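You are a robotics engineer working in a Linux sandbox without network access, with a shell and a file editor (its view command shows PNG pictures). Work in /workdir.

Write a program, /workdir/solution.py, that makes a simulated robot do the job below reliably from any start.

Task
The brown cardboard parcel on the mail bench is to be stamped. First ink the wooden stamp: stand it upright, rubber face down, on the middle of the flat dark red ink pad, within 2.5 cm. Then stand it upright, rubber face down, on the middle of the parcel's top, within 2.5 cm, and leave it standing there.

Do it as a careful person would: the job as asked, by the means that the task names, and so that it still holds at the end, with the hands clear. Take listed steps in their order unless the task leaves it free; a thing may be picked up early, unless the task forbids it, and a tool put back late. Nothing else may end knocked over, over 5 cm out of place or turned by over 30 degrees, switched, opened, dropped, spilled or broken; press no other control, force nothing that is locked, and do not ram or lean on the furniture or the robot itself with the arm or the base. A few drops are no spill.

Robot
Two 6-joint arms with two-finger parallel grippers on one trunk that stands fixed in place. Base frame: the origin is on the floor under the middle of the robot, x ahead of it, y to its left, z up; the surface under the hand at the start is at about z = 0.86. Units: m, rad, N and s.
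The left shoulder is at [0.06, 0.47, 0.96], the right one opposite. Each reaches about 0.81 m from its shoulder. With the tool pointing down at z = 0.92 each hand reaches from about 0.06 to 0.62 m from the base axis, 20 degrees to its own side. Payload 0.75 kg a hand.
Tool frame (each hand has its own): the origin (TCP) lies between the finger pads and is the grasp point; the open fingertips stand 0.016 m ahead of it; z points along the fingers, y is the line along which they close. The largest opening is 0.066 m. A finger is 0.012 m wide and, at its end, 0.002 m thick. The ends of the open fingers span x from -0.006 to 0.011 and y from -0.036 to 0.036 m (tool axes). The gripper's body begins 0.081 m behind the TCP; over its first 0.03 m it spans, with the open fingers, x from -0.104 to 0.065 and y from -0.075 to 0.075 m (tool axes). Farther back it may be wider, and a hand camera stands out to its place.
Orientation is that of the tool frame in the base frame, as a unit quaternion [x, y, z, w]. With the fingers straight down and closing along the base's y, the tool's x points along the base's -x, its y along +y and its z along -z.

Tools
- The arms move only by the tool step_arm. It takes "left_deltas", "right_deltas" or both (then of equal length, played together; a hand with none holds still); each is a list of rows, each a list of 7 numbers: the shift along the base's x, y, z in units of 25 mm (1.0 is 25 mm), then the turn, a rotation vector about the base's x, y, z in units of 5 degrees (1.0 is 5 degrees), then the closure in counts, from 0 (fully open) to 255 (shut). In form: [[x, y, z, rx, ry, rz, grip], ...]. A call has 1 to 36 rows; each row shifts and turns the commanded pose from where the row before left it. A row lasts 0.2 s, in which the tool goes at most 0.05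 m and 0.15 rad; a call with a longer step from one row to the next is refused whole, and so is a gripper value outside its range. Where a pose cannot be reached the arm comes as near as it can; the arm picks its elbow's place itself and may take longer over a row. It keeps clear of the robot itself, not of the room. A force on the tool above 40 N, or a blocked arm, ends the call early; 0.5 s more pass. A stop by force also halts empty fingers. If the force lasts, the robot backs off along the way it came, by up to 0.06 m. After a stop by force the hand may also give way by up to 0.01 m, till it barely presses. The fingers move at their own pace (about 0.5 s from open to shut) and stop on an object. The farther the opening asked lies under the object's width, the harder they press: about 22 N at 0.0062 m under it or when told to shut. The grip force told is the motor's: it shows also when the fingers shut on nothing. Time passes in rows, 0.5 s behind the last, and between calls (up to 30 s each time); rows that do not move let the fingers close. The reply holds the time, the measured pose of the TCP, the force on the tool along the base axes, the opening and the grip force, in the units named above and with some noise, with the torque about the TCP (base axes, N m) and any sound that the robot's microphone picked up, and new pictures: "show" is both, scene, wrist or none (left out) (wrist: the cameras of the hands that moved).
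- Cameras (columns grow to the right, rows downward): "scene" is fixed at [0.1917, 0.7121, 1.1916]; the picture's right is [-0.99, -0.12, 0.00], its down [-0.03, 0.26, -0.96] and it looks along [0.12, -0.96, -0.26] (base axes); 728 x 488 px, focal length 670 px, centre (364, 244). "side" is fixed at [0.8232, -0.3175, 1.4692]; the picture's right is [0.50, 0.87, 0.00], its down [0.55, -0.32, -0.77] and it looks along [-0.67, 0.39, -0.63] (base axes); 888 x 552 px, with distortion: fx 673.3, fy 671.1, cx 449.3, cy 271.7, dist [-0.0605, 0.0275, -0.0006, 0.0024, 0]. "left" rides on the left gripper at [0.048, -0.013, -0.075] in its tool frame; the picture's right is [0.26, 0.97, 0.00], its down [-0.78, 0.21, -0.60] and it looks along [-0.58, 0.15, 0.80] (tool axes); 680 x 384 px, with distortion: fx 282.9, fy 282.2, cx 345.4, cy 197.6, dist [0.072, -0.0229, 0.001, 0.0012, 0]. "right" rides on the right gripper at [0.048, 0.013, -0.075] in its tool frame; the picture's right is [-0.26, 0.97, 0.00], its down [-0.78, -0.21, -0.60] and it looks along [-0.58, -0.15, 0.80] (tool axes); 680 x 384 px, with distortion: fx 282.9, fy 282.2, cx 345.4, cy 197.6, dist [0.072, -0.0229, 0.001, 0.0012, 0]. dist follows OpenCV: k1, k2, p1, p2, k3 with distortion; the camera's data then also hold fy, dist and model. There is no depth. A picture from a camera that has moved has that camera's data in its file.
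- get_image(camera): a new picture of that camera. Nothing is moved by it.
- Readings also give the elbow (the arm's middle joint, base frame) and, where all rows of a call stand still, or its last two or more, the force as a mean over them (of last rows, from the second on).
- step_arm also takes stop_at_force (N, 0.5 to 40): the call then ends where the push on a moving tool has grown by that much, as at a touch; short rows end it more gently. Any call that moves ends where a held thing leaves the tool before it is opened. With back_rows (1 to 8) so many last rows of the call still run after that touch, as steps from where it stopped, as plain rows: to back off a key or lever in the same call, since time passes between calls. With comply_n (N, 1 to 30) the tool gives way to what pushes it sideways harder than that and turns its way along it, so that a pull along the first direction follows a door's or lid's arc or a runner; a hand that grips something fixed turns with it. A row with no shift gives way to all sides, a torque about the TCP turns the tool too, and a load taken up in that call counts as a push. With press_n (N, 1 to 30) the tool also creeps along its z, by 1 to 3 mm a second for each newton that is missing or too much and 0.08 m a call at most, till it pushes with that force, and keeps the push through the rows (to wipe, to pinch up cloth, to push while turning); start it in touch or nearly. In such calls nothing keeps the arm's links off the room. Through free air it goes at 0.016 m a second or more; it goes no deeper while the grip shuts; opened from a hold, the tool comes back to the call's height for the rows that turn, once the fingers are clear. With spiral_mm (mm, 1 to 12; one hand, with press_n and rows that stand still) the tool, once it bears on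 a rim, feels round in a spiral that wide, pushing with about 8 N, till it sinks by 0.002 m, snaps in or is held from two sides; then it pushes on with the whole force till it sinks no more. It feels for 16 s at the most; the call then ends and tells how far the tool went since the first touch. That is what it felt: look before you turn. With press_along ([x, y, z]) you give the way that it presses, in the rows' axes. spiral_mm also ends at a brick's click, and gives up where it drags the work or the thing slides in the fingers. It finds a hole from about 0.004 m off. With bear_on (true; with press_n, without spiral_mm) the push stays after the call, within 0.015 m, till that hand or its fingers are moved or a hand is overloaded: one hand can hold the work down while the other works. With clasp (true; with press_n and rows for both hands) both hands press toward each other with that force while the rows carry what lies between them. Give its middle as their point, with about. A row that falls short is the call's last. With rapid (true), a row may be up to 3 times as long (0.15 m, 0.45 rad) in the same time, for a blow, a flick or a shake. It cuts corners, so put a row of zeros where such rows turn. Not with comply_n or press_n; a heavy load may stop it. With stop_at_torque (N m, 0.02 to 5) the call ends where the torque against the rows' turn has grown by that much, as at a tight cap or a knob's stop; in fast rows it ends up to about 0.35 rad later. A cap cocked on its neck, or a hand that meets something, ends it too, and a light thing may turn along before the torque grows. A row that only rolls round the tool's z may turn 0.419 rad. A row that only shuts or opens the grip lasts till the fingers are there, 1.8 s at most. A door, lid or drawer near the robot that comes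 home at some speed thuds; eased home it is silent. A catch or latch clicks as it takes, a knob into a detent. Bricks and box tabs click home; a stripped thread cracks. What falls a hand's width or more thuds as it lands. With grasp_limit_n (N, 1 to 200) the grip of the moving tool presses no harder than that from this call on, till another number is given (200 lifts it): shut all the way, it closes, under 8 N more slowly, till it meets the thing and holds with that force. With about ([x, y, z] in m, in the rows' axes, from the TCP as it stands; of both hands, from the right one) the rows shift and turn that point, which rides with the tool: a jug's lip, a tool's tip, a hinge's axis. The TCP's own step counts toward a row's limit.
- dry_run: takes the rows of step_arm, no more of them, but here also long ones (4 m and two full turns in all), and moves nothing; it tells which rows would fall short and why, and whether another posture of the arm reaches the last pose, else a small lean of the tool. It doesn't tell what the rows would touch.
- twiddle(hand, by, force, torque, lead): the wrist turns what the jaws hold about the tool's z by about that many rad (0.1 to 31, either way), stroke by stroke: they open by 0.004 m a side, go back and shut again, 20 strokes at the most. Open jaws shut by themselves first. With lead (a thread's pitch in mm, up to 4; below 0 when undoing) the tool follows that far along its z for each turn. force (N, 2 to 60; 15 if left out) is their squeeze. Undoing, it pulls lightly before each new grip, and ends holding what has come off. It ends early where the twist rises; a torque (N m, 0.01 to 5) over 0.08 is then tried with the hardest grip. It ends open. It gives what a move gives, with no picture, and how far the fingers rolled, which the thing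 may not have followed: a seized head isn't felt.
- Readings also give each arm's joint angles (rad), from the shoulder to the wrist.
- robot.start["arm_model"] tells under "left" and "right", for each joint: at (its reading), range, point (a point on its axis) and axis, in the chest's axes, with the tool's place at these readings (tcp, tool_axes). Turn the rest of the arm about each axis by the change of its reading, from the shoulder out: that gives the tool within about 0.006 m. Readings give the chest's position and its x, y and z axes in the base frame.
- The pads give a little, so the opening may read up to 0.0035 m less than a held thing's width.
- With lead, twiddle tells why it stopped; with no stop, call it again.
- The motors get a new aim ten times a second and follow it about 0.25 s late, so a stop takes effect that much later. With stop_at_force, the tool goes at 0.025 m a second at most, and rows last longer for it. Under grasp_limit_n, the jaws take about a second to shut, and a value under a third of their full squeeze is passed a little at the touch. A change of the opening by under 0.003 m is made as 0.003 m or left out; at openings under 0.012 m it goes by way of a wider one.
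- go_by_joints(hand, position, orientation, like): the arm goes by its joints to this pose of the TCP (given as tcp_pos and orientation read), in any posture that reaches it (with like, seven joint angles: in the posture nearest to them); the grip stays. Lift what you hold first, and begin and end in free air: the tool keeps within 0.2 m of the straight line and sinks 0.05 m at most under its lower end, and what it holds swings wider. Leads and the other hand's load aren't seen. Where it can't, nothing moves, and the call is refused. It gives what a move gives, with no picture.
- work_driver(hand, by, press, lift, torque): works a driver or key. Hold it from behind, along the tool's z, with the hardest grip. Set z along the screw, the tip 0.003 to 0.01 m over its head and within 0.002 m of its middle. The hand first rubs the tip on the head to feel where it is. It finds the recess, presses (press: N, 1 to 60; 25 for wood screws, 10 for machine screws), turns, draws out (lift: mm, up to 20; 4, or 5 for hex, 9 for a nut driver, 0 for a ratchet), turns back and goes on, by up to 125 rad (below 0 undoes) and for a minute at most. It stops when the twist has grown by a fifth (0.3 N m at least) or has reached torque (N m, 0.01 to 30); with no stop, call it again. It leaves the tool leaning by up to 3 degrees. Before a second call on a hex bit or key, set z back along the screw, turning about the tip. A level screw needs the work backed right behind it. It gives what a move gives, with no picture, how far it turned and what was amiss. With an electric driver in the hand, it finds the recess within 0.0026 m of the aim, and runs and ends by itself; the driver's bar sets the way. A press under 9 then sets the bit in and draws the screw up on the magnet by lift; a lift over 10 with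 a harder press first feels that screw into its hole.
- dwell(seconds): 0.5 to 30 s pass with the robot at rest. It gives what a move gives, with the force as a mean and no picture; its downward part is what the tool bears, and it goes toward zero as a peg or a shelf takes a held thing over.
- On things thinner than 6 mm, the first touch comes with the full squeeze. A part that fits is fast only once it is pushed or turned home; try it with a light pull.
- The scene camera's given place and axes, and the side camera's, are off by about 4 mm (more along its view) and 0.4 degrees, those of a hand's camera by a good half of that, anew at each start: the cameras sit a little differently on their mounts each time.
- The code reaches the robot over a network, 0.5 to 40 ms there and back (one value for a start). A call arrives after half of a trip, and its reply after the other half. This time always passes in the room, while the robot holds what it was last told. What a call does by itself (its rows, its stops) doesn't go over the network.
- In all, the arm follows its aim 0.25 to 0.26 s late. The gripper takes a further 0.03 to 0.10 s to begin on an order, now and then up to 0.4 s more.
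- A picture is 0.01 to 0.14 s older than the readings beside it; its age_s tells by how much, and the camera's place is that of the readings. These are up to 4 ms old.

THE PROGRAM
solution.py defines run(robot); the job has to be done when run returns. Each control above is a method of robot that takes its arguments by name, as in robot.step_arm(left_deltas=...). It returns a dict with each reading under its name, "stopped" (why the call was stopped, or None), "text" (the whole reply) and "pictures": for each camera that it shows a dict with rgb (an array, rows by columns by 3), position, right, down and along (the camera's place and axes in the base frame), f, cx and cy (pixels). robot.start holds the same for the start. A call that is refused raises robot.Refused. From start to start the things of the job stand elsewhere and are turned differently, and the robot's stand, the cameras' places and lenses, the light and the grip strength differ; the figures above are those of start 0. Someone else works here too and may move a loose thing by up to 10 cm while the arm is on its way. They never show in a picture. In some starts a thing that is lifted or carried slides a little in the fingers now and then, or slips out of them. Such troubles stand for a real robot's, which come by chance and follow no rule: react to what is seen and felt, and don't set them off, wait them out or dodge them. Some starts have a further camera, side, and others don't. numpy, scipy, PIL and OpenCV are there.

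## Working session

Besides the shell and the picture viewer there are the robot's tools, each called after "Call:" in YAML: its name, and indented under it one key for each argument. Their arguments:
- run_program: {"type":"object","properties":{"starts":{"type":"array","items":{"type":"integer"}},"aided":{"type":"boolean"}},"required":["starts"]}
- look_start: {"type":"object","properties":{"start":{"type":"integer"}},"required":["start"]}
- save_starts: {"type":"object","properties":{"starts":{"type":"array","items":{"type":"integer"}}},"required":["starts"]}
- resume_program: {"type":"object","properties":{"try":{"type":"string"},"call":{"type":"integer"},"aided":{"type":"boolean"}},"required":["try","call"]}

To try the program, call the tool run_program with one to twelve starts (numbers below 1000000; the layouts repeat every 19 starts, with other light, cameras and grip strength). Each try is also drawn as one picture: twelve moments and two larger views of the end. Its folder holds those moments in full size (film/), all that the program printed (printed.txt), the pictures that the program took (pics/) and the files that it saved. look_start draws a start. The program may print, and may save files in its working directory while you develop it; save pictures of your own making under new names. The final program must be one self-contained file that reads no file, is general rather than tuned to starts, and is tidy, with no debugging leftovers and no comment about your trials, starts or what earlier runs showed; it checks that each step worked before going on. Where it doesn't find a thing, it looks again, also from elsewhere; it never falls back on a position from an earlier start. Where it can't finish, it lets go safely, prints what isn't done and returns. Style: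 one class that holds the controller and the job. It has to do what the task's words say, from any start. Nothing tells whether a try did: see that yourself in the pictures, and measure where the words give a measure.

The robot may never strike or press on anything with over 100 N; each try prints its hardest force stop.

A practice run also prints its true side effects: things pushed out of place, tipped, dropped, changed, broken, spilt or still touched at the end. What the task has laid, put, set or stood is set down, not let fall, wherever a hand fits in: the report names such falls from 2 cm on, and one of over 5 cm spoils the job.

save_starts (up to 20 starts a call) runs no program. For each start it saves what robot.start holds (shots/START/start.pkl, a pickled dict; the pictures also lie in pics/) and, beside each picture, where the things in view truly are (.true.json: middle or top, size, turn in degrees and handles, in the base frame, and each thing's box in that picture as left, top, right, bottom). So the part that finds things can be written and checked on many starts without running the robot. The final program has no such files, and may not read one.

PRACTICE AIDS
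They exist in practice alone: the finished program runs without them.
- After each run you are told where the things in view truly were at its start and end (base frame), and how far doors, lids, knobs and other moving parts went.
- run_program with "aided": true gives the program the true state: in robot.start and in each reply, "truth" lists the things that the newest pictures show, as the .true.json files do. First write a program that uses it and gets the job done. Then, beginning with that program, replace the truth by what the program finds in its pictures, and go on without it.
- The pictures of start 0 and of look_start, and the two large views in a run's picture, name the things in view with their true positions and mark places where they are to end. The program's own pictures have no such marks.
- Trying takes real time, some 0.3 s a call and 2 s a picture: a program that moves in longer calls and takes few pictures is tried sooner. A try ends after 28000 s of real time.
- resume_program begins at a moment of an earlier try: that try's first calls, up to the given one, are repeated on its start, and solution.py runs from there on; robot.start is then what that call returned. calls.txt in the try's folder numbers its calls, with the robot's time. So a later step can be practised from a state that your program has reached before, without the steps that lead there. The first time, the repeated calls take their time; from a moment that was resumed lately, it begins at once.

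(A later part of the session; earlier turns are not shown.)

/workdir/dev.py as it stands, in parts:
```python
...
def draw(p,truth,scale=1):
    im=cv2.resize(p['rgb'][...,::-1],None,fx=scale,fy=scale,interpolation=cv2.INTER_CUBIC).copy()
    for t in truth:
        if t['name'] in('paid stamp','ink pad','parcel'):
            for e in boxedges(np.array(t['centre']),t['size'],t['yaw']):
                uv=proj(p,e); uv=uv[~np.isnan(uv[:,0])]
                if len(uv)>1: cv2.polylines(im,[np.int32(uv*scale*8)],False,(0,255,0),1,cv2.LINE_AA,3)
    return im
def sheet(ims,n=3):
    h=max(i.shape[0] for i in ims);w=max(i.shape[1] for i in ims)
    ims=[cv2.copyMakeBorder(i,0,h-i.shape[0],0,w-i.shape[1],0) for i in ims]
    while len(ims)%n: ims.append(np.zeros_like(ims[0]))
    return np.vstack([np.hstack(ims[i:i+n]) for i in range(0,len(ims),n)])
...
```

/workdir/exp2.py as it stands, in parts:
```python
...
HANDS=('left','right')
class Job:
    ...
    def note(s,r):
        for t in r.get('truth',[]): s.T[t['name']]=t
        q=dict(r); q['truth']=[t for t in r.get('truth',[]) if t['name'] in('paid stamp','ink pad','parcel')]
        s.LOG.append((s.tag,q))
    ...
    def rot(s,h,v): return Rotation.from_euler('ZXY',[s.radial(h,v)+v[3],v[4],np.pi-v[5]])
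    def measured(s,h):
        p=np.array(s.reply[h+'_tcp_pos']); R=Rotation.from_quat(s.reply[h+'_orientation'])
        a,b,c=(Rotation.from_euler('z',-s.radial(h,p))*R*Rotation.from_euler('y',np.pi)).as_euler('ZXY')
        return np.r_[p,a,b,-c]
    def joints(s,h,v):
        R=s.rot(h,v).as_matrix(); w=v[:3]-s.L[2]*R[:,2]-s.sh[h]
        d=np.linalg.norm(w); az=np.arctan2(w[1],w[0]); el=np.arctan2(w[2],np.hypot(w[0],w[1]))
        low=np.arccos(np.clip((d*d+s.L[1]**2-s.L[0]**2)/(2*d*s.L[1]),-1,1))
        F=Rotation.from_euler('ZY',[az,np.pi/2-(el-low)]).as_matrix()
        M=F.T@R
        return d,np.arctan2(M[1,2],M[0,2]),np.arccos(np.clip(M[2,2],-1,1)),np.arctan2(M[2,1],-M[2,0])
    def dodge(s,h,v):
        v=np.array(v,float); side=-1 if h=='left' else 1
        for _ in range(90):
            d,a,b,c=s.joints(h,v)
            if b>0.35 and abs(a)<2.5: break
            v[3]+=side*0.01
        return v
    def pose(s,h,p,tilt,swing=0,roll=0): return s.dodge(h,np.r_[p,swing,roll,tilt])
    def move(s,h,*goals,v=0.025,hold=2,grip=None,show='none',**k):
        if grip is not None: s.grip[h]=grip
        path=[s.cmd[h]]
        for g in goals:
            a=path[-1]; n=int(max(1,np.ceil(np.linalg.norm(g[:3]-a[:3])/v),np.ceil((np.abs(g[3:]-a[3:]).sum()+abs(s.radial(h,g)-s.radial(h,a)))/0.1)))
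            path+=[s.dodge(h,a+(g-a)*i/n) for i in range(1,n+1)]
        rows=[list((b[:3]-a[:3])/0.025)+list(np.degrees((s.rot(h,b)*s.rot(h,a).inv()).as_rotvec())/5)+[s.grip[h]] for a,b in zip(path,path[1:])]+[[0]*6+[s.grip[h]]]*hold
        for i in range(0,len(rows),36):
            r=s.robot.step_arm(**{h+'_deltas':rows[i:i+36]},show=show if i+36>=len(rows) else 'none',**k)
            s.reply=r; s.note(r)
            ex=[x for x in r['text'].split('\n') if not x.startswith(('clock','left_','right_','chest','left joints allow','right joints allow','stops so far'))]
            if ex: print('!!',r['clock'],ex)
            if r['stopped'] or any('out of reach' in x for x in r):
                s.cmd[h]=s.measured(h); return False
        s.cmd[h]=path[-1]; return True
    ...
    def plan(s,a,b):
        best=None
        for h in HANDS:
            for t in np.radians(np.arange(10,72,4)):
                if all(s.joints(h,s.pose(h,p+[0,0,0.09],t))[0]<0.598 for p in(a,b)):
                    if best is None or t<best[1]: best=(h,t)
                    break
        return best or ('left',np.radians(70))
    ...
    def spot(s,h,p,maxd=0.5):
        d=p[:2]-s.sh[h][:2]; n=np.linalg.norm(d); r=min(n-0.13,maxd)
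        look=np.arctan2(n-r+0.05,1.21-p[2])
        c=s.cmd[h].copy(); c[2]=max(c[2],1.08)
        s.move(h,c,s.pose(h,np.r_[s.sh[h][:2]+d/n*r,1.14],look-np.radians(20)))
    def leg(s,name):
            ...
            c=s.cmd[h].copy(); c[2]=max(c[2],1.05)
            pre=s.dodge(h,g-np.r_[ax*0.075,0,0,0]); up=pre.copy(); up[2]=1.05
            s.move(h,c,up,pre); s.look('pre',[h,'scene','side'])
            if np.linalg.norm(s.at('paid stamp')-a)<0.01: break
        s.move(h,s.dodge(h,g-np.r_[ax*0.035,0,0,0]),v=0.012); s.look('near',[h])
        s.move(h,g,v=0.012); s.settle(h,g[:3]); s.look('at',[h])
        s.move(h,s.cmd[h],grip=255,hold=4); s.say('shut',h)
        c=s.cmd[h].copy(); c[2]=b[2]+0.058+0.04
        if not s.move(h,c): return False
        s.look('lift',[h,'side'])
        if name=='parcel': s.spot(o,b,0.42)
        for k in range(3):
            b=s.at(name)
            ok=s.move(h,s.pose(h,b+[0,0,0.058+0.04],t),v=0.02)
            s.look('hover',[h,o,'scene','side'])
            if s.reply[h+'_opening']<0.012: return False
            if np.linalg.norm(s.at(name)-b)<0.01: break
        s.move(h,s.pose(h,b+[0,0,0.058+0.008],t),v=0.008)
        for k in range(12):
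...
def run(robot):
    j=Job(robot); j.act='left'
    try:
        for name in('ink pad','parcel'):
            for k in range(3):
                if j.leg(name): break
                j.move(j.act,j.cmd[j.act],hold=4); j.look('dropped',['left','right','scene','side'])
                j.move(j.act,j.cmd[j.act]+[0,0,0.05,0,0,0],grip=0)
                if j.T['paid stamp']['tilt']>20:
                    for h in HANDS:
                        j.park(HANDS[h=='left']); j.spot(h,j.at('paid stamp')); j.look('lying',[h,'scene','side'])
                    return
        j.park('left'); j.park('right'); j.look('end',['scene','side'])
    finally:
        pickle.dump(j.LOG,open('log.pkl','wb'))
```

```bash
cd /workdir; cut -c1-250 runs/007_start12/printed.txt | head -40; cat >> dev.py <<'E'
def pics(run,cams=None,tags=None):
    out=[]
    for tag,r in pickle.load(open(f'runs/{run}/log.pkl','rb')):
        for c,p in r['pictures'].items():
            if (cams is None or c in cams) and (tags is None or tag in tags): out.append((tag,c,p,r))
    return out
def lab(im,t):
    im=im.copy(); cv2.putText(im,t,(5,18),0,0.6,(0,0,0),3); cv2.putText(im,t,(5,18),0,0.6,(0,255,255),1); return im
E
python3 -c "
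from dev import *
P=pics('007_start12')
ims=[lab(cv2.resize(draw(p,r['truth']),(660,400)),f'{t} {c} {r[\"clock\"]}') for t,c,p,r in P if 36<r['clock']<57]
cv2.imwrite('tmp/o.png',sheet(ims))
"
```

```text
== leg ink pad left 10.0
!! 8.1 ['left hand out of reach, approached as far as the arm can: row 15 (row 15: the arm is stretched; short by 0.016 m and 0.07 rad)']
   8.1 pre       left  tcp [0.4167 0.0397 1.0543] ang [ 8. -1.  8.] lag [0. 0. 0.] open 0.066 | stamp-tcp [  35.  -24. -158.] -90.0 0 | stamp [0.452, 0.016, 0.896] pad [0.409, 0.236] parcel [0.39, -0.226] q [-0.01, 1.894, 0.138]
  11.0 near      left  tcp [0.4448 0.0221 0.9513] ang [ 0. -0. 10.] lag [-3.2  1.5 -1.2] open 0.066 | stamp-tcp [  7.  -6. -55.] -90.0 0 | stamp [0.452, 0.016, 0.896] pad [0.409, 0.236] parcel [0.39, -0.226] q [0.002, 1.466, 0.0]
  14.3 at        left  tcp [0.4521 0.0154 0.9168] ang [ 0. -0. 10.] lag [-4.4  1.6 -3. ] open 0.066 | stamp-tcp [ -0.   1. -21.] -90.0 0 | stamp [0.452, 0.016, 0.896] pad [0.409, 0.236] parcel [0.39, -0.226] q [0.002, 1.41, -0.002]
  16.3 shut      left  tcp [0.4526 0.0148 0.9167] ang [-0. -0. 10.] lag [-3.9  1.  -3.1] open 0.0252 | stamp-tcp [  1.   1. -20.] -90.0 3 | stamp [0.454, 0.016, 0.897] pad [0.409, 0.236] parcel [0.39, -0.226] q [0.002, 1.414, -0.002]
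  17.8 lift      left  tcp [0.4547 0.0131 0.9678] ang [-0. -0. 10.] lag [-1.8 -0.7 -2.2] open 0.0259 | stamp-tcp [  3.  -0. -23.] -93.0 3 | stamp [0.458, 0.013, 0.945] pad [0.409, 0.236] parcel [0.39, -0.226] q [0.002, 1.721, -0.002]
  21.1 hover     left  tcp [0.4065 0.2374 0.9598] ang [-0. -0.  9.] lag [ -2.5   1.4 -10.2] open 0.0259 | stamp-tcp [  1.  -0. -23.] -75.0 2 | stamp [0.407, 0.237, 0.937] pad [0.409, 0.236] parcel [0.39, -0.226] q [0.005, 1.108, -0.007]
     step 4.0 [3.0, -1.4, 6.5] 0.0679
     step 3.6 [1.3, -0.6, 6.3] 0.0643
     step 4.5 [2.9, -1.0, 6.8] 0.0598
     step 0.6 [6.0, -2.5, 13.6] 0.0592
  26.7 down      left  tcp [0.4098 0.2358 0.9312] ang [-0. -0. 11.] lag [ 0.8 -0.2  9.2] open 0.0259 | stamp-tcp [  2.   0. -22.] -75.0 2 | stamp [0.412, 0.236, 0.909] pad [0.409, 0.236] parcel [0.39, -0.226] q [0.005, 0.97, -0.007]
  29.2 open      left  tcp [0.4085 0.2367 0.9296] ang [-0. -0. 11.] lag [-0.5  0.7  3.6] open 0.0659 | stamp-tcp [  5.  -1. -22.] -75.0 0 | stamp [0.413, 0.236, 0.908] pad [0.409, 0.236] parcel [0.39, -0.226] q [0.005, 0.97, -0.007]
  31.7 back      left  tcp [0.3977 0.243  0.9967] ang [-0. -0.  8.] lag [ -2.6   1.2 -13.4] open 0.0659 | stamp-tcp [ 15.  -7. -89.] -75.0 0 | stamp [0.413, 0.236, 0.908] pad [0.409, 0.236] parcel [0.39, -0.226] q [0.005, 1.227, -0.003]
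RESULT ink pad [4. 0. 0.] 0
== leg parcel left 70.0
  38.0 pre       left  tcp [0.3668 0.2899 0.9633] ang [-15.   0.  71.] lag [0.6 1.2 7.6] open 0.0659 | stamp-tcp [ 46. -54. -55.] -75.0 0 | stamp [0.413, 0.236, 0.908] pad [0.409, 0.236] parcel [0.39, -0.226] q [2.29, 0.71, -2.63]
  39.7 near      left  tcp [0.3862 0.2643 0.943 ] ang [-15.  -0.  70.] lag [-5.   3.7  1. ] open 0.0659 | stamp-tcp [ 27. -28. -35.] -75.0 0 | stamp [0.413, 0.236, 0.908] pad [0.409, 0.236] parcel [0.39, -0.226] q [2.405, 0.737, -2.731]
  44.9 at        left  tcp [0.4116 0.2356 0.927 ] ang [-15.  -1.  69.] lag [ -5.5   2.4 -10.5] open 0.0659 | stamp-tcp [  8.  -1. -18.] -74.0 6 | stamp [0.42, 0.235, 0.909] pad [0.412, 0.234] parcel [0.39, -0.226] q [2.447, 0.723, -2.749]
  46.8 shut      left  tcp [0.4122 0.2359 0.9287] ang [-15.  -1.  69.] lag [-4.9  2.7 -8.8] open 0.0 | stamp-tcp [ 46.  28. -47.] -34.0 107 | stamp [0.458, 0.264, 0.882] pad [0.412, 0.234] parcel [0.39, -0.226] q [2.44, 0.728, -2.742]
  48.5 lift      left  tcp [0.416  0.2363 1.0164] ang [-15.  -1.  69.] lag [ -1.1   3.1 -11.6] open 0.0 | stamp-tcp [  42.   28. -134.] -34.0 107 | stamp [0.458, 0.264, 0.882] pad [0.412, 0.234] parcel [0.39, -0.226] q [2.004, 0.489, -2.218]
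  56.0 hover     left  tcp [ 0.3883 -0.2242  1.0212] ang [-0.  0. 70.] lag [-1.7  1.8 -6.8] open 0.0 | stamp-tcp [  70.  488. -139.] -34.0 107 | stamp [0.458, 0.264, 0.882] pad [0.412, 0.234] parcel [0.39, -0.226] q [0.0, 0.391, -0.005]
  57.5 dropped   left  tcp [ 0.3882 -0.2244  1.0216] ang [ 0.  0. 70.] lag [-1.8  1.6 -6.4] open 0.0 | stamp-tcp [  70.  488. -140.] -34.0 107 | stamp [0.458, 0.264, 0.882] pad [0.412, 0.234] parcel [0.39, -0.226] q [0.0, 0.391, -0.005]
!! 58.7 ['left hand out of reach, approached as far as the arm can: row 3 (row 3: the arm is stretched; short by 0.01 m and 0.0 rad)']
!! 61.3 ['left hand out of reach, approached as far as the arm can: row 1 (row 1: the arm is stretched; short by 0.016 m and 0.0 rad)']
  61.3 lying     left  tcp [ 0.389  -0.2255  1.0505] ang [-0.  0. 69.] lag [0. 0. 0.] open 0.066 | stamp-tcp [  69.  490. -168.] -34.0 107 | stamp [0.458, 0.264, 0.882] pad [0.412, 0.234] parcel [0.39, -0.226] q [0.0, 0.609, -0.002]
!! 62.0 ['left hand out of reach, approached as far as the arm can: row 1 (row 1: the arm is stretched; short by 0.008 m and 0.0 rad)']
!! 65.0 ['right hand out of reach, approached as far as the arm can: row 12 (row 12: the arm would meet the other arm; short by 0.014 m and 0.017 rad)']
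  65.0 lying     left  tcp [ 0.3881 -0.2243  1.0516] ang [ 0.  0. 68.] lag [-0.3  0.4  4.4] open 0.066 | stamp-tcp [  70.  488. -170.] -34.0 107 | stamp [0.458, 0.264, 0.882] pad [0.412, 0.234] parcel [0.39, -0.226] q [0.002, 0.621, -0.002]
```

View /workdir/tmp/o.png

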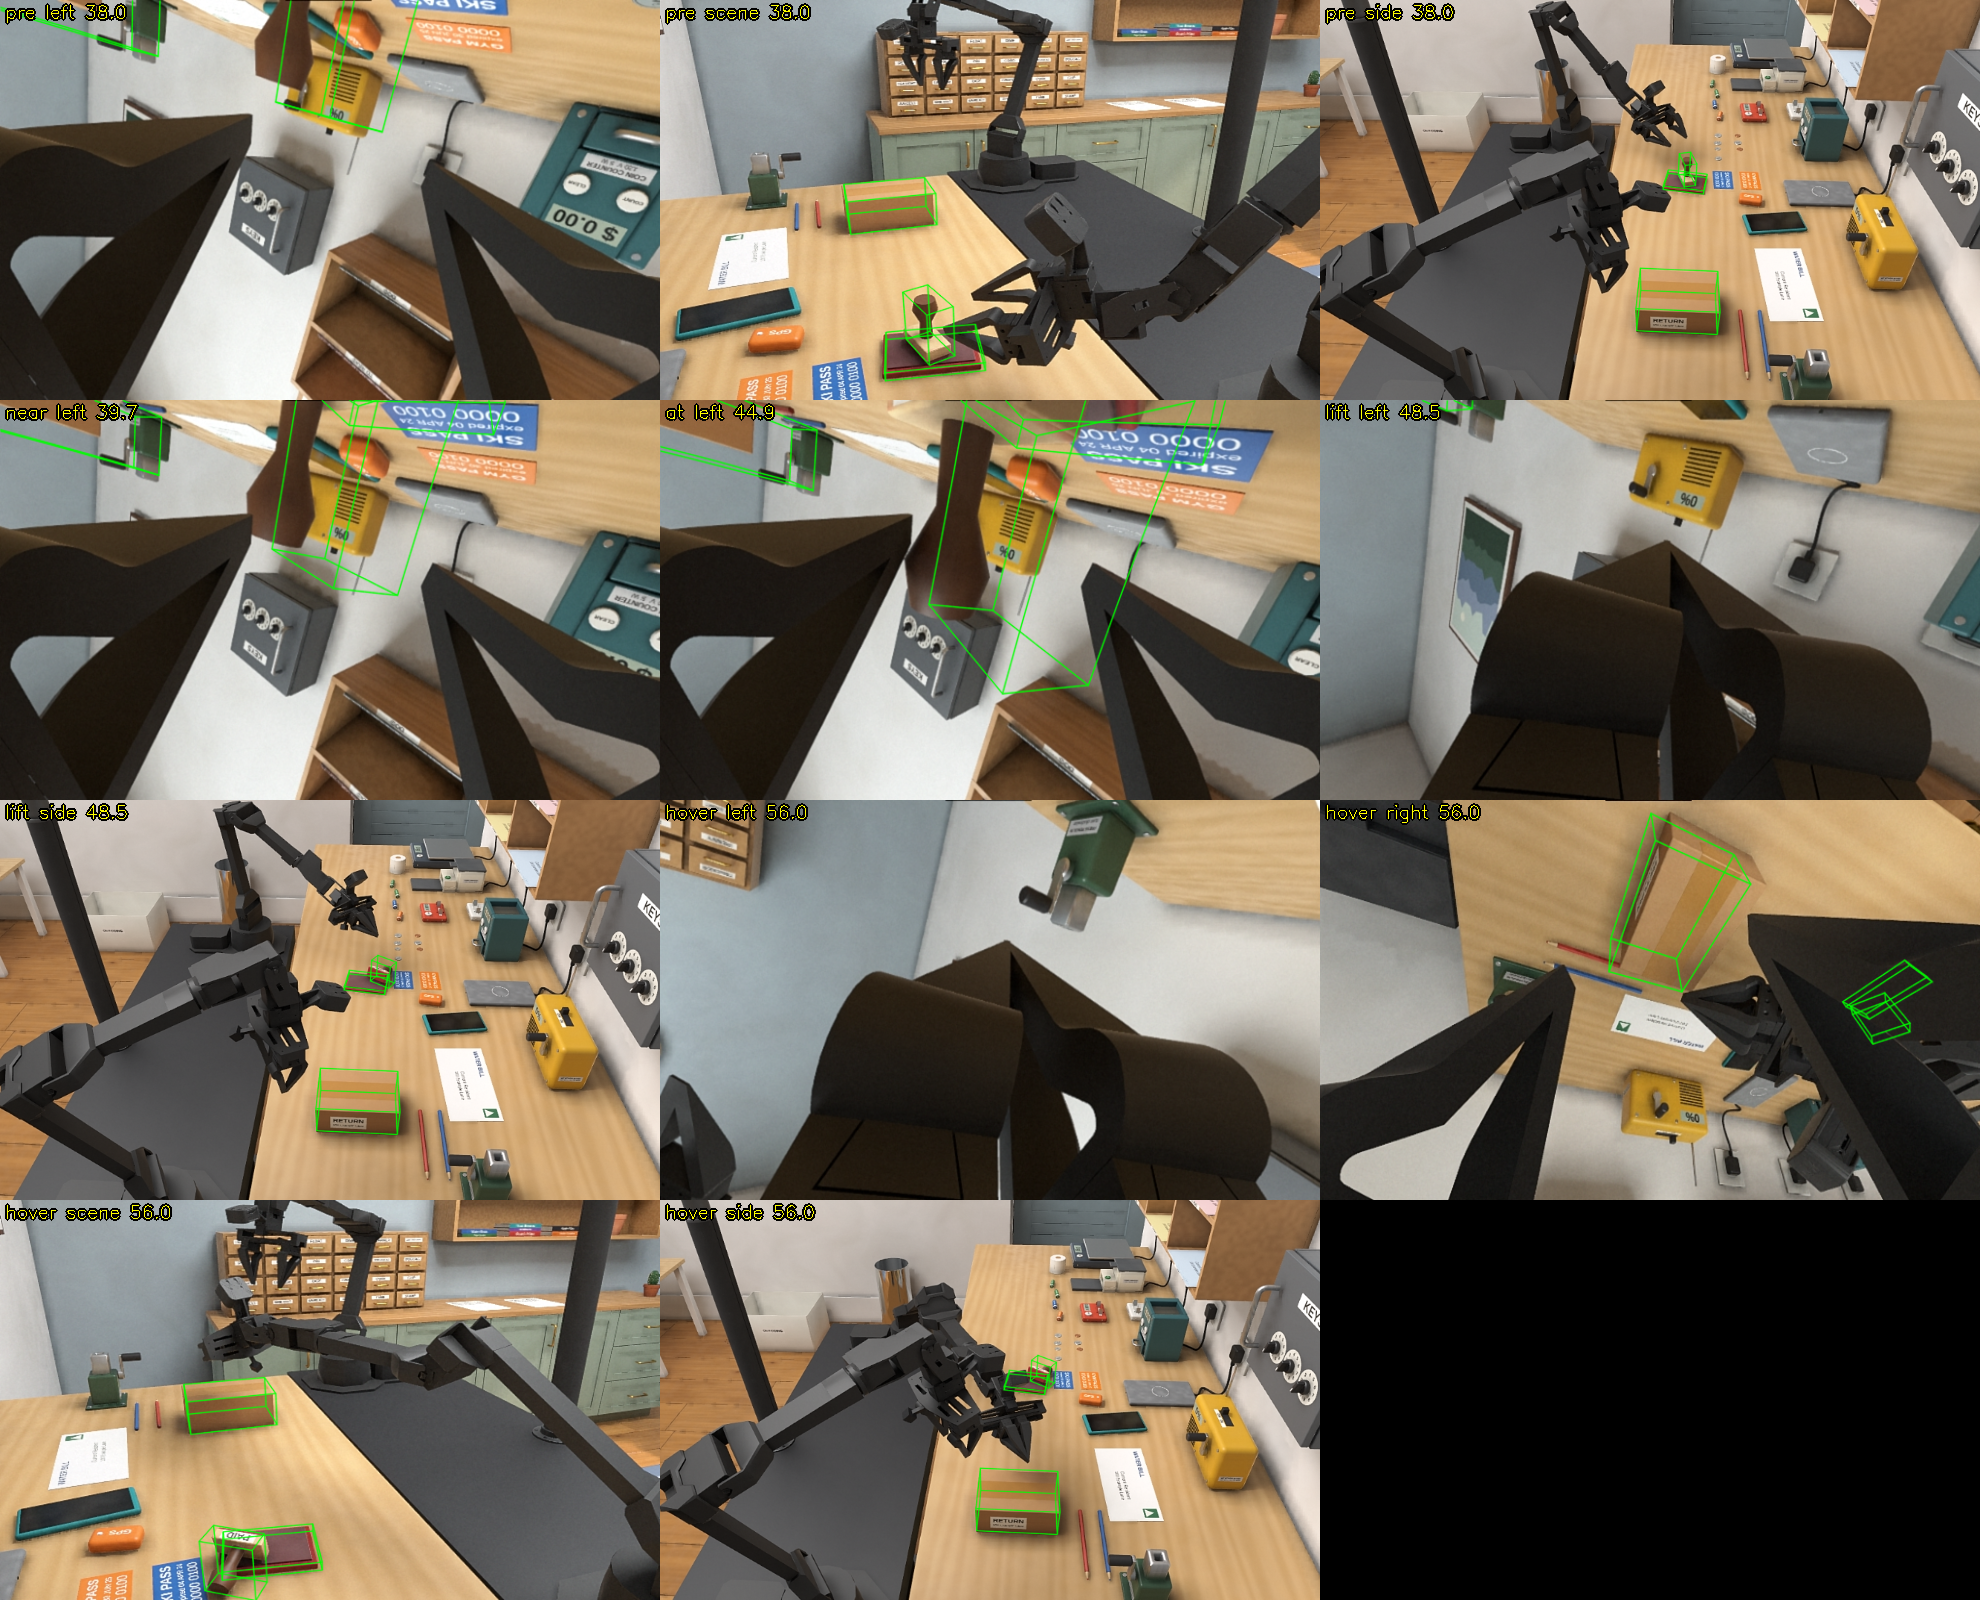

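```bash
cd /workdir; python3 - <<'E'
s=open('exp2.py').read()
a=s.index("    def dodge(");b=s.index("    def pose(")
s=s[:a]+'''    def dodge(s,h,v):
        v=np.array(v,float); u=v[:2]-s.sh[h][:2]; u/=np.linalg.norm(u)
        while s.joints(h,v)[0]>0.601: v[:2]-=u*0.001
        return v
    def sync(s,h,v):
        t0=s.reply['clock']
        r=s.robot.go_by_joints(hand=h,position=list(v[:3]),orientation=list(s.rot(h,v).as_quat()))
        s.reply=r; s.note(r); s.cmd[h]=v; print('sync',h,r['clock']-t0,np.round((s.measured(h)-v)*1000,1),[x for x in r['text'].split('\\n') if not x.startswith(('clock','left_','right_','chest','left joints allow','right joints allow','stops so far'))])
'''+s[b:]
s=s.replace("if all(s.joints(h,s.pose(h,p+[0,0,0.09],t))[0]<0.598 for p in(a,b))","if all(s.joints(h,np.r_[p+[0,0,0.075],0,0,t])[0]<0.596 for p in(a,b))")
s=s.replace("    try:\n        for name","    try:\n        for h in HANDS: j.sync(h,j.pose(h,j.cmd[h][:3],0))\n        for name")
s=s.replace("s.cmd[h]=s.measured(h); return False","s.cmd[h]=s.measured(h); print('   FELL SHORT',s.reply[h+'_joint angles']); return False")
s=s.replace("if not s.move(h,c): return False","s.move(h,c)\n        if s.reply[h+'_opening']<0.012: return False")
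s=s.replace("s.spot(o,b,0.42)","s.spot(o,b,0.40)").replace("r=min(n-0.13,maxd)","r=min(n-0.18,maxd)")
s=s.replace("j.move(j.act,j.cmd[j.act]+[0,0,0.05,0,0,0],grip=0)","j.move(j.act,j.cmd[j.act]+[0,0,0.05,0,0,0],grip=0)")
open('exp2.py','w').write(s)
E
cp exp2.py solution.py
```

```text
(no output)
```

Call:
run_program:
  starts: [0,3,12,18]
  aided: true

```text
start 0: the program ran to its end; ended at 73 s after 69 calls; force stops 0; side effects: none; picture: runs/008_start0/film.png
truly, at the start (base frame, m): paid stamp middle [0.331, 0.174, 0.896], turned -90.0 degrees; ink pad middle [0.467, 0.11, 0.866], turned -77.0 degrees; parcel middle [0.381, -0.154, 0.895], turned 5.0 degrees; plastic card middle [0.515, 0.26, 0.861], turned -90.0 degrees; stationery drawer middle [0.386, 0.195, 0.735], slid to 0.0 (shut 0.0, open 0.336); dog tracker middle [0.58, 0.16, 0.87], turned -10.0 degrees; colored pencil middle [0.52, -0.3, 0.864], turned -90.0 degrees; gadget drawer middle [0.386, -0.215, 0.735], slid to 0.0 (shut 0.0, open 0.336); nickel coin middle [0.509, 0.37, 0.861], turned 123.0 degrees; plastic card middle [0.59, 0.26, 0.861], turned -91.0 degrees; colored pencil middle [0.56, -0.3, 0.864], turned -90.0 degrees; letter middle [0.63, -0.13, 0.861], turned -88.0 degrees; phone middle [0.63, 0.07, 0.865], turned -82.0 degrees; dime coin middle [0.51, 0.426, 0.861], turned 68.0 degrees
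truly, at the end (base frame, m): paid stamp middle [0.391, -0.156, 0.966], turned -74.0 degrees; ink pad middle [0.468, 0.109, 0.866], turned -77.0 degrees; parcel middle [0.381, -0.153, 0.895], turned 5.0 degrees; pencil sharpener crank middle [0.57, -0.41, 0.952], turned to 0.0 degrees (shut 0.0, open 360.0); nickel coin middle [0.509, 0.37, 0.861], turned 123.0 degrees; dime coin middle [0.51, 0.426, 0.861], turned 68.0 degrees; colored pencil middle [0.52, -0.3, 0.864], turned -90.0 degrees; quarter coin middle [0.512, 0.459, 0.861], turned -90.0 degrees; plastic card middle [0.515, 0.26, 0.861], turned -90.0 degrees; quarter coin middle [0.515, 0.507, 0.861], turned 67.0 degrees; colored pencil middle [0.56, -0.3, 0.864], turned -90.0 degrees; penny coin middle [0.577, 0.426, 0.861], turned 119.0 degrees; quarter coin middle [0.574, 0.464, 0.861], turned 1.0 degrees; gadget drawer middle [0.386, -0.215, 0.735], slid to 0.0 (shut 0.0, open 0.336); plastic card middle [0.59, 0.26, 0.861], turned -91.0 degrees; penny coin middle [0.577, 0.508, 0.861], turned 45.0 degrees
truly, parts that move: stationery drawer slides from 0 (shut) to 336 (open) mm: 0 at the start, 0 to 0 on the way, 0 at the end; gadget drawer slides from 0 (shut) to 336 (open) mm: 0 at the start, 0 to 0 on the way, 0 at the end; pencil sharpener crank turns from 0 (shut) to 360 (open) degrees: 0 at the start, 0 to 0 on the way, 0 at the end; weather radio crank turns from 0 (shut) to 360 (open) degrees: 0 at the start, 0 to 0 on the way, 0 at the end
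ag [ 0.9 -3.3 -5.7] open 0.0659 | stamp-tcp [ 28.  44. -72.] -85.0 0 | stamp [0.467, 0.109, 0.908] pad [0.468, 0.109] parcel [0.381, -0.154] q [-0.002, 0.74, -0.003]
  40.5 near      right tcp [0.454  0.0854 0.9461] ang [ 0. -0. 41.] lag [ 0.5 -4.4 -9.9] open 0.0659 | stamp-tcp [ 13.  24. -38.] -85.0 0 | stamp [0.467, 0.109, 0.908] pad [0.468, 0.109] parcel [0.381, -0.154] q [-0.002, 0.749, -0.003]
  43.0 at        right tcp [0.4664 0.1085 0.9291] ang [ 0. -0. 40.] lag [  0.5  -4.  -11.3] open 0.0659 | stamp-tcp [  1.   1. -21.] -85.0 0 | stamp [0.467, 0.109, 0.908] pad [0.468, 0.109] parcel [0.381, -0.154] q [-0.003, 0.836, -0.002]
  44.9 shut      right tcp [0.4659 0.1089 0.9293] ang [ 0. -0. 40.] lag [ -0.   -3.6 -11.1] open 0.023 | stamp-tcp [  6.   0. -19.] -83.0 10 | stamp [0.472, 0.109, 0.91] pad [0.468, 0.109] parcel [0.381, -0.154] q [-0.003, 0.841, 0.0]
  46.7 lift      right tcp [0.4586 0.0991 0.9872] ang [ 0. -0. 39.] lag [  1.8  -0.3 -40.8] open 0.023 | stamp-tcp [  5.  -0. -19.] -83.0 12 | stamp [0.464, 0.099, 0.968] pad [0.468, 0.109] parcel [0.381, -0.154] q [0.0, 1.051, -0.002]
  54.0 hover     right tcp [ 0.3801 -0.1535  1.0098] ang [ 0. -0. 39.] lag [ -0.9   0.5 -18.2] open 0.023 | stamp-tcp [  6.   2. -19.] -94.0 11 | stamp [0.386, -0.152, 0.991] pad [0.468, 0.109] parcel [0.381, -0.154] q [0.002, 0.546, -0.005]
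     step 5.2 [-0.1, 1.6, 6.5] 0.0598
     step 3.6 [0.8, -0.3, 6.7] 0.0562
     step 2.0 [-0.3, 0.1, 8.6] 0.0542
     step 1.2 [-0.5, -0.2, 11.6] 0.053
  59.8 down      right tcp [ 0.3817 -0.1551  0.983 ] ang [ 0.  0. 42.] lag [ 0.7 -1.1  3. ] open 0.0134 | stamp-tcp [ 12.   3. -14.] -76.0 9 | stamp [0.394, -0.152, 0.969] pad [0.468, 0.109] parcel [0.381, -0.153] q [0.01, 0.379, -0.012]
  63.3 open      right tcp [ 0.3823 -0.1558  0.983 ] ang [ 0. -0. 42.] lag [ 1.3 -1.8 -1. ] open 0.0656 | stamp-tcp [  9.  -0. -17.] -74.0 0 | stamp [0.391, -0.156, 0.966] pad [0.468, 0.109] parcel [0.381, -0.153] q [-0.005, 0.382, -0.002]
  65.6 back      right tcp [ 0.3527 -0.1829  1.0351] ang [-0. -0. 39.] lag [  0.3  -0.7 -18.5] open 0.0656 | stamp-tcp [ 38.  27. -69.] -74.0 0 | stamp [0.391, -0.156, 0.966] pad [0.468, 0.109] parcel [0.381, -0.153] q [-0.002, 0.628, 0.002]
RESULT parcel [10. -3.  0.] 0
  72.8 end       right tcp [ 0.2612 -0.3685  1.1229] ang [ 0. -0. -2.] lag [ 1.   1.6 -7.3] open 0.0656 | stamp-tcp [ 130.  212. -157.] -74.0 0 | stamp [0.391, -0.156, 0.966] pad [0.468, 0.109] parcel [0.381, -0.153] q [-0.002, 1.813, -0.005]

start 3: the program ran to its end; ended at 72 s after 69 calls; force stops 0; side effects: none; picture: runs/008_start3/film.png
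truly, at the start (base frame, m): paid stamp middle [0.479, -0.062, 0.896], turned -90.0 degrees; ink pad middle [0.364, 0.151, 0.866], turned 135.0 degrees; parcel middle [0.395, -0.243, 0.895], turned -106.0 degrees; plastic card middle [0.515, 0.16, 0.861], turned -90.0 degrees; colored pencil middle [0.52, -0.4, 0.864], turned -90.0 degrees; dog tracker middle [0.58, 0.06, 0.87], turned -10.0 degrees; nickel coin middle [0.509, 0.27, 0.861], turned 123.0 degrees; letter middle [0.63, -0.23, 0.861], turned -88.0 degrees; colored pencil middle [0.56, -0.4, 0.864], turned -90.0 degrees; plastic card middle [0.59, 0.16, 0.861], turned -91.0 degrees; phone middle [0.63, -0.03, 0.865], turned -82.0 degrees; dime coin middle [0.51, 0.326, 0.861], turned 68.0 degrees; quarter coin middle [0.512, 0.359, 0.861], turned -90.0 degrees; pencil sharpener crank middle [0.57, -0.51, 0.952], turned to 0.0 degrees (shut 0.0, open 360.0)
truly, at the end (base frame, m): paid stamp middle [0.394, -0.243, 0.966], turned -115.0 degrees; ink pad middle [0.365, 0.15, 0.866], turned 135.0 degrees; parcel middle [0.395, -0.243, 0.895], turned -106.0 degrees; quarter coin middle [0.512, 0.359, 0.861], turned -90.0 degrees; dime coin middle [0.51, 0.326, 0.861], turned 68.0 degrees; quarter coin middle [0.515, 0.407, 0.861], turned 67.0 degrees; colored pencil middle [0.52, -0.4, 0.864], turned -90.0 degrees; nickel coin middle [0.509, 0.27, 0.861], turned 123.0 degrees; pencil sharpener crank middle [0.57, -0.51, 0.952], turned to 0.0 degrees (shut 0.0, open 360.0); colored pencil middle [0.56, -0.4, 0.864], turned -90.0 degrees; alkaline battery middle [0.527, 0.524, 0.867], turned -101.0 degrees; quarter coin middle [0.574, 0.364, 0.861], turned 1.0 degrees; gadget drawer middle [0.386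, -0.315, 0.735], slid to 0.0 (shut 0.0, open 0.336); penny coin middle [0.577, 0.408, 0.861], turned 45.0 degrees; penny coin middle [0.577, 0.326, 0.861], turned 119.0 degrees; plastic card middle [0.515, 0.16, 0.861], turned -90.0 degrees
truly, parts that move: pencil sharpener crank turns from 0 (shut) to 360 (open) degrees: 0 at the start, 0 to 0 on the way, 0 at the end; weather radio crank turns from 0 (shut) to 360 (open) degrees: 0 at the start, 0 to 0 on the way, 0 at the end; stationery drawer slides from 0 (shut) to 336 (open) mm: 0 at the start, 0 to 0 on the way, 0 at the end; coin counter clear button slides from 0 (shut) to 2 (open) mm: -0 at the start, -0 to -0 on the way, -0 at the end; gadget drawer slides from 0 (shut) to 336 (open) mm: 0 at the start, 0 to 0 on the way, 0 at the end
rcel right 38.0
  39.1 pre       right tcp [0.3424 0.1077 0.9856] ang [-0. -0. 37.] lag [-0.3 -0.8 -3.5] open 0.066 | stamp-tcp [ 21.  42. -78.] -85.0 0 | stamp [0.363, 0.15, 0.908] pad [0.365, 0.15] parcel [0.395, -0.243] q [0.0, 0.843, 0.0]
  40.9 near      right tcp [0.3518 0.1265 0.9463] ang [-0. -0. 36.] lag [ -1.7  -4.1 -11.3] open 0.066 | stamp-tcp [ 11.  23. -38.] -85.0 0 | stamp [0.363, 0.15, 0.908] pad [0.365, 0.15] parcel [0.395, -0.243] q [0.0, 0.833, 0.0]
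  43.4 at        right tcp [0.3633 0.1507 0.9296] ang [ 0.  0. 37.] lag [ -1.   -2.  -11.4] open 0.066 | stamp-tcp [ -0.  -1. -22.] -85.0 0 | stamp [0.363, 0.15, 0.908] pad [0.365, 0.15] parcel [0.395, -0.243] q [0.0, 0.897, 0.0]
  45.1 shut      right tcp [0.3633 0.1508 0.9297] ang [-0.  0. 37.] lag [ -1.   -1.9 -11.3] open 0.026 | stamp-tcp [  2.  -1. -22.] -85.0 2 | stamp [0.365, 0.15, 0.908] pad [0.365, 0.15] parcel [0.395, -0.243] q [0.0, 0.897, 0.0]
  46.9 lift      right tcp [0.3589 0.1422 0.9947] ang [-0. -0. 35.] lag [  0.3   1.2 -33.3] open 0.026 | stamp-tcp [  1.  -1. -22.] -84.0 3 | stamp [0.36, 0.141, 0.973] pad [0.365, 0.15] parcel [0.395, -0.243] q [0.0, 1.166, -0.002]
  55.8 hover     right tcp [ 0.3949 -0.2423  1.0162] ang [ 0. -0. 36.] lag [ -0.1   0.7 -11.8] open 0.026 | stamp-tcp [  0.  -1. -22.] -114.0 2 | stamp [0.395, -0.243, 0.994] pad [0.365, 0.15] parcel [0.395, -0.243] q [0.002, 0.646, -0.005]
     step 3.7 [1.9, -0.8, 6.9] 0.0612
     step 2.7 [1.8, -0.3, 8.9] 0.0585
     step 1.0 [-0.4, 2.1, 12.5] 0.0575
  60.6 down      right tcp [ 0.3951 -0.2428  0.9875] ang [ 0. -0. 38.] lag [0.1 0.2 3.5] open 0.026 | stamp-tcp [ -0.  -1. -22.] -115.0 2 | stamp [0.395, -0.244, 0.966] pad [0.365, 0.15] parcel [0.395, -0.243] q [-0.002, 0.489, 0.0]
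  63.1 open      right tcp [ 0.3944 -0.2433  0.9869] ang [ 0.  0. 38.] lag [-0.6 -0.3 -1.1] open 0.0658 | stamp-tcp [ -0.   0. -21.] -115.0 0 | stamp [0.394, -0.243, 0.966] pad [0.365, 0.15] parcel [0.395, -0.243] q [0.0, 0.492, 0.0]
  65.4 back      right tcp [ 0.3637 -0.2636  1.046 ] ang [-0. -0. 36.] lag [ -0.7   0.1 -14.3] open 0.0658 | stamp-tcp [ 30.  21. -80.] -115.0 0 | stamp [0.394, -0.243, 0.966] pad [0.365, 0.15] parcel [0.395, -0.243] q [-0.002, 0.761, 0.0]
RESULT parcel [-1.  0.  0.] 0
  72.2 end       right tcp [ 0.2602 -0.369   1.1223] ang [ 0.  0. -2.] lag [ 0.   1.  -7.7] open 0.0658 | stamp-tcp [ 134.  126. -156.] -115.0 0 | stamp [0.394, -0.243, 0.966] pad [0.365, 0.15] parcel [0.395, -0.243] q [0.002, 1.81, -0.002]

start 12: the program ran to its end; ended at 62 s after 66 calls; force stops 0; side effects: paid stamp tipped; picture: runs/008_start12/film.png
truly, at the start (base frame, m): paid stamp middle [0.452, 0.016, 0.896], turned -90.0 degrees; ink pad middle [0.409, 0.236, 0.866], turned -9.0 degrees; parcel middle [0.39, -0.226, 0.895], turned -1.0 degrees; plastic card middle [0.515, 0.26, 0.861], turned -90.0 degrees; colored pencil middle [0.52, -0.3, 0.864], turned -90.0 degrees; stationery drawer middle [0.386, 0.195, 0.735], slid to 0.0 (shut 0.0, open 0.336); dog tracker middle [0.58, 0.16, 0.87], turned -10.0 degrees; colored pencil middle [0.56, -0.3, 0.864], turned -90.0 degrees; nickel coin middle [0.509, 0.37, 0.861], turned 123.0 degrees; plastic card middle [0.59, 0.26, 0.861], turned -91.0 degrees; letter middle [0.63, -0.13, 0.861], turned -88.0 degrees; phone middle [0.63, 0.07, 0.865], turned -82.0 degrees; pencil sharpener crank middle [0.57, -0.41, 0.952], turned to 0.0 degrees (shut 0.0, open 360.0)
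truly, at the end (base frame, m): paid stamp middle [0.489, 0.253, 0.881], turned -73.0 degrees; ink pad middle [0.41, 0.235, 0.866], turned -9.0 degrees; parcel middle [0.39, -0.226, 0.895], turned -1.0 degrees; nickel coin middle [0.509, 0.37, 0.861], turned 123.0 degrees; dime coin middle [0.51, 0.426, 0.861], turned 68.0 degrees; quarter coin middle [0.512, 0.459, 0.861], turned -90.0 degrees; plastic card middle [0.515, 0.26, 0.861], turned -90.0 degrees; quarter coin middle [0.515, 0.507, 0.861], turned 67.0 degrees; dog tracker middle [0.58, 0.16, 0.87], turned -10.0 degrees; penny coin middle [0.577, 0.426, 0.861], turned 119.0 degrees; colored pencil middle [0.52, -0.3, 0.864], turned -90.0 degrees; letter middle [0.63, -0.13, 0.861], turned -88.0 degrees; phone middle [0.63, 0.07, 0.865], turned -82.0 degrees; quarter coin middle [0.574, 0.464, 0.861], turned 1.0 degrees; plastic card middle [0.59, 0.26, 0.861], turned -91.0 degrees; penny coin middle [0.577, 0.508, 0.861], turned 45.0 degrees
truly, parts that move: stationery drawer slides from 0 (shut) to 336 (open) mm: 0 at the start, 0 to 0 on the way, 0 at the end; pencil sharpener crank turns from 0 (shut) to 360 (open) degrees: 0 at the start, 0 to 0 on the way, 0 at the end; weather radio crank turns from 0 (shut) to 360 (open) degrees: 0 at the start, 0 to 0 on the way, 0 at the end; weather radio switch slides from 0 (shut) to 32 (open) mm: 0 at the start, 0 to 0 on the way, 0 at the end; coin counter clear button slides from 0 (shut) to 2 (open) mm: -0 at the start, -0 to -0 on the way, -0 at the end; coin counter count button slides from 0 (shut) to 2 (open) mm: -0 at the start, -0 to -0 on the way, -0 at the end; gadget drawer slides from 0 (shut) to 336 (open) mm: 0 at the start, 0 to 0 on the way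, 0 at the end
p 2.8 [1.7, -1.1, 5.8] 0.058
     step 1.5 [5.9, -3.6, 16.0] 0.0565
     step 0.8 [6.2, -5.1, 18.0] 0.0557
  26.9 down      left  tcp [0.4107 0.2344 0.9277] ang [ 0. -0. 11.] lag [ 1.7 -1.6  5.7] open 0.0251 | stamp-tcp [  0.   1. -20.] -73.0 0 | stamp [0.411, 0.235, 0.908] pad [0.41, 0.235] parcel [0.39, -0.226] q [0.0, 0.974, -0.002]
  29.3 open      left  tcp [0.4095 0.2357 0.9253] ang [-0.  0. 10.] lag [ 0.5 -0.3 -0.7] open 0.066 | stamp-tcp [  2.  -1. -17.] -73.0 0 | stamp [0.411, 0.235, 0.908] pad [0.41, 0.235] parcel [0.39, -0.226] q [0.002, 0.977, -0.002]
  31.8 back      left  tcp [0.3987 0.2437 0.9904] ang [-0.  0.  7.] lag [ -1.6   1.9 -19.7] open 0.066 | stamp-tcp [ 12.  -9. -82.] -73.0 0 | stamp [0.411, 0.235, 0.908] pad [0.41, 0.235] parcel [0.39, -0.226] q [0.002, 1.23, -0.003]
RESULT ink pad [1. 0. 0.] 0
== leg parcel left 70.0
  37.5 pre       left  tcp [0.3517 0.2754 0.9567] ang [ 0. -0. 70.] lag [-0.7  1.2  1. ] open 0.066 | stamp-tcp [ 59. -40. -49.] -73.0 0 | stamp [0.411, 0.235, 0.908] pad [0.41, 0.235] parcel [0.39, -0.226] q [0.002, -0.569, 0.0]
  39.3 near      left  tcp [0.3784 0.2566 0.9365] ang [ 0. -0. 69.] lag [-5.3  3.3 -5.5] open 0.066 | stamp-tcp [ 33. -22. -28.] -73.0 0 | stamp [0.411, 0.235, 0.908] pad [0.41, 0.235] parcel [0.39, -0.226] q [0.009, -0.639, -0.003]
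  44.4 at        left  tcp [0.4097 0.235  0.9289] ang [ 0.  0. 67.] lag [ -5.7   2.6 -18.3] open 0.066 | stamp-tcp [  6.   1. -19.] -73.0 8 | stamp [0.416, 0.236, 0.91] pad [0.41, 0.235] parcel [0.39, -0.226] q [0.007, -0.593, -0.005]
  46.3 shut      left  tcp [0.4102 0.2345 0.9302] ang [ 0. -0. 68.] lag [ -5.2   2.1 -17. ] open 0.0 | stamp-tcp [ 79.  19. -49.] -73.0 104 | stamp [0.489, 0.253, 0.881] pad [0.41, 0.235] parcel [0.39, -0.226] q [0.002, -0.593, -0.002]
  49.5 dropped   left  tcp [0.4142 0.2337 1.0106] ang [-0.  0. 68.] lag [ -1.2   1.3 -17.4] open 0.0 | stamp-tcp [  75.   19. -130.] -73.0 104 | stamp [0.489, 0.253, 0.881] pad [0.41, 0.235] parcel [0.39, -0.226] q [-0.023, -0.246, 0.016]
  56.0 lying     left  tcp [0.3244 0.3356 1.1359] ang [ 0. -0. 12.] lag [-4.   1.3 -4.1] open 0.066 | stamp-tcp [ 165.  -83. -255.] -73.0 104 | stamp [0.489, 0.253, 0.881] pad [0.41, 0.235] parcel [0.39, -0.226] q [0.002, 1.588, 0.0]
  61.8 lying     left  tcp [0.2606 0.37   1.1255] ang [-0. -0. -1.] lag [ 0.5  0.  -4.5] open 0.066 | stamp-tcp [ 228. -117. -244.] -73.0 104 | stamp [0.489, 0.253, 0.881] pad [0.41, 0.235] parcel [0.39, -0.226] q [0.002, 1.813, -0.003]

start 18: the program ran to its end; ended at 69 s after 68 calls; force stops 0; side effects: none; picture: runs/008_start18/film.png
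truly, at the start (base frame, m): paid stamp middle [0.366, -0.011, 0.896], turned -90.0 degrees; ink pad middle [0.417, 0.267, 0.866], turned -47.0 degrees; parcel middle [0.399, -0.189, 0.895], turned -123.0 degrees; plastic card middle [0.515, 0.31, 0.861], turned -90.0 degrees; dog tracker middle [0.58, 0.21, 0.87], turned -10.0 degrees; colored pencil middle [0.52, -0.25, 0.864], turned -90.0 degrees; plastic card middle [0.59, 0.31, 0.861], turned -91.0 degrees; colored pencil middle [0.56, -0.25, 0.864], turned -90.0 degrees; phone middle [0.63, 0.12, 0.865], turned -82.0 degrees; nickel coin middle [0.509, 0.42, 0.861], turned 123.0 degrees; letter middle [0.63, -0.08, 0.861], turned -88.0 degrees; pencil sharpener crank middle [0.57, -0.36, 0.952], turned to 0.0 degrees (shut 0.0, open 360.0); dime coin middle [0.51, 0.476, 0.861], turned 68.0 degrees
truly, at the end (base frame, m): paid stamp middle [0.399, -0.189, 0.966], turned -97.0 degrees; ink pad middle [0.417, 0.266, 0.866], turned -47.0 degrees; parcel middle [0.399, -0.189, 0.895], turned -123.0 degrees; pencil sharpener crank middle [0.57, -0.36, 0.952], turned to 0.0 degrees (shut 0.0, open 360.0); nickel coin middle [0.509, 0.42, 0.861], turned 123.0 degrees; plastic card middle [0.515, 0.31, 0.861], turned -90.0 degrees; dime coin middle [0.51, 0.476, 0.861], turned 68.0 degrees; quarter coin middle [0.512, 0.509, 0.861], turned -90.0 degrees; colored pencil middle [0.52, -0.25, 0.864], turned -90.0 degrees; quarter coin middle [0.516, 0.556, 0.861], turned 67.0 degrees; colored pencil middle [0.56, -0.25, 0.864], turned -90.0 degrees; penny coin middle [0.577, 0.476, 0.861], turned 119.0 degrees; plastic card middle [0.59, 0.31, 0.861], turned -91.0 degrees; quarter coin middle [0.574, 0.514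, 0.861], turned 1.0 degrees; dog tracker middle [0.58, 0.21, 0.87], turned -10.0 degrees
truly, parts that move: pencil sharpener crank turns from 0 (shut) to 360 (open) degrees: 0 at the start, 0 to 0 on the way, 0 at the end; weather radio crank turns from 0 (shut) to 360 (open) degrees: 0 at the start, 0 to 0 on the way, 0 at the end; gadget drawer slides from 0 (shut) to 336 (open) mm: 0 at the start, 0 to 0 on the way, 0 at the end; stationery drawer slides from 0 (shut) to 336 (open) mm: 0 at the start, 0 to 0 on the way, 0 at the end
 ink pad [0. 3. 0.] 0
== leg parcel left 58.00000000000001
  37.2 pre       left  tcp [0.3618 0.3005 0.9703] ang [ 0.  0. 58.] lag [ 0.3 -0.6  0.6] open 0.0655 | stamp-tcp [ 55. -30. -62.] -63.0 0 | stamp [0.417, 0.27, 0.908] pad [0.417, 0.267] parcel [0.399, -0.189] q [0.058, -0.096, -0.056]
  39.0 near      left  tcp [0.3867 0.2869 0.9424] ang [ 0.  0. 57.] lag [-4.4  2.4 -6.1] open 0.0655 | stamp-tcp [ 30. -17. -34.] -63.0 0 | stamp [0.417, 0.27, 0.908] pad [0.417, 0.267] parcel [0.399, -0.189] q [0.035, -0.22, -0.033]
  41.5 at        left  tcp [0.4172 0.2702 0.9281] ang [-0.  0. 57.] lag [-4.3  1.9 -7.9] open 0.0655 | stamp-tcp [ -0.  -0. -20.] -63.0 0 | stamp [0.417, 0.27, 0.908] pad [0.417, 0.267] parcel [0.399, -0.189] q [0.005, -0.276, -0.007]
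  43.4 shut      left  tcp [0.4179 0.271  0.9284] ang [-0.  0. 57.] lag [-3.6  2.7 -7.6] open 0.0245 | stamp-tcp [ -5.  -4. -18.] -64.0 8 | stamp [0.413, 0.267, 0.91] pad [0.417, 0.266] parcel [0.399, -0.189] q [-0.002, -0.271, -0.002]
  45.1 lift      left  tcp [0.4189 0.2707 1.0105] ang [-0.  0. 56.] lag [ -2.6   2.4 -17.5] open 0.0245 | stamp-tcp [ -5.  -2. -18.] -64.0 8 | stamp [0.414, 0.269, 0.992] pad [0.417, 0.266] parcel [0.399, -0.189] q [-0.002, 0.106, -0.003]
  53.0 hover     left  tcp [ 0.3995 -0.1888  1.0147] ang [ 0. -0. 57.] lag [  0.5   0.2 -13.3] open 0.0245 | stamp-tcp [ -6.   1. -19.] -96.0 8 | stamp [0.394, -0.188, 0.996] pad [0.417, 0.266] parcel [0.399, -0.189] q [-0.002, 0.695, 0.002]
     step 0.1 [7.9, -13.3, 8.6] 0.055
  55.9 down      left  tcp [ 0.4017 -0.1893  0.985 ] ang [ 0.  0. 57.] lag [ 2.7 -0.3 -7. ] open 0.0245 | stamp-tcp [ -7.   0. -18.] -97.0 7 | stamp [0.395, -0.189, 0.967] pad [0.417, 0.266] parcel [0.399, -0.189] q [-0.003, 0.555, 0.003]
  58.3 open      left  tcp [ 0.4006 -0.189   0.9835] ang [-0.  0. 57.] lag [  1.6   0.  -12.5] open 0.0659 | stamp-tcp [ -2.   0. -18.] -97.0 0 | stamp [0.399, -0.189, 0.966] pad [0.417, 0.266] parcel [0.399, -0.189] q [0.002, 0.56, -0.007]
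  60.6 back      left  tcp [ 0.3779 -0.1453  1.0153] ang [-0.  0. 55.] lag [  2.2  -1.5 -37.5] open 0.0659 | stamp-tcp [ 21. -44. -49.] -97.0 0 | stamp [0.399, -0.189, 0.966] pad [0.417, 0.266] parcel [0.399, -0.189] q [0.0, 0.518, -0.005]
RESULT parcel [0. 0. 0.] 0
  68.7 end       left  tcp [0.2613 0.3684 1.1259] ang [ 0. -0. -1.] lag [ 1.2 -1.6 -4.1] open 0.0659 | stamp-tcp [ 138. -557. -160.] -97.0 0 | stamp [0.399, -0.189, 0.966] pad [0.417, 0.266] parcel [0.399, -0.189] q [0.002, 1.81, 0.0]
```

```bash
cd /workdir; grep -h "sync\|!!" runs/008_*/printed.txt | cut -c1-200; python3 -c "
from dev import *
ims=[]
for run in ('008_start3','008_start18'):
    P=pics(run,('left','right'),('hover','back'))
    ims+=[lab(cv2.resize(p['rgb'][...,::-1],(500,282),interpolation=cv2.INTER_AREA),f'{t} {c} {r[\"clock\"]}') for t,c,p,r in P]
cv2.imwrite('tmp/o.png',sheet(ims,4))
"
```

```text
sync left 1.5 [ 0.6 -0.2 -2.3  7.3 -0.5 -8.9] []
sync right 1.5 [  1.1   0.8  -5.6  -8.8  -0.9 -14.4] []
sync left 1.5 [  0.3  -0.8  -4.6   4.4  -2.5 -12.4] []
sync right 1.5 [ 0.3  0.7 -2.3 -8.2  0.5 -8.9] []
sync left 1.4 [ 0.3 -0.1 -3.2  6.4  2.1 -9.8] []
sync right 1.5 [  0.1   0.8  -2.7  -9.    1.6 -10.7] []
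sync left 1.5 [  0.7  -1.5  -6.9   4.9  -0.2 -16.1] []
sync right 1.4 [ 0.2  0.5 -3.  -5.9  1.6 -8.1] []
```

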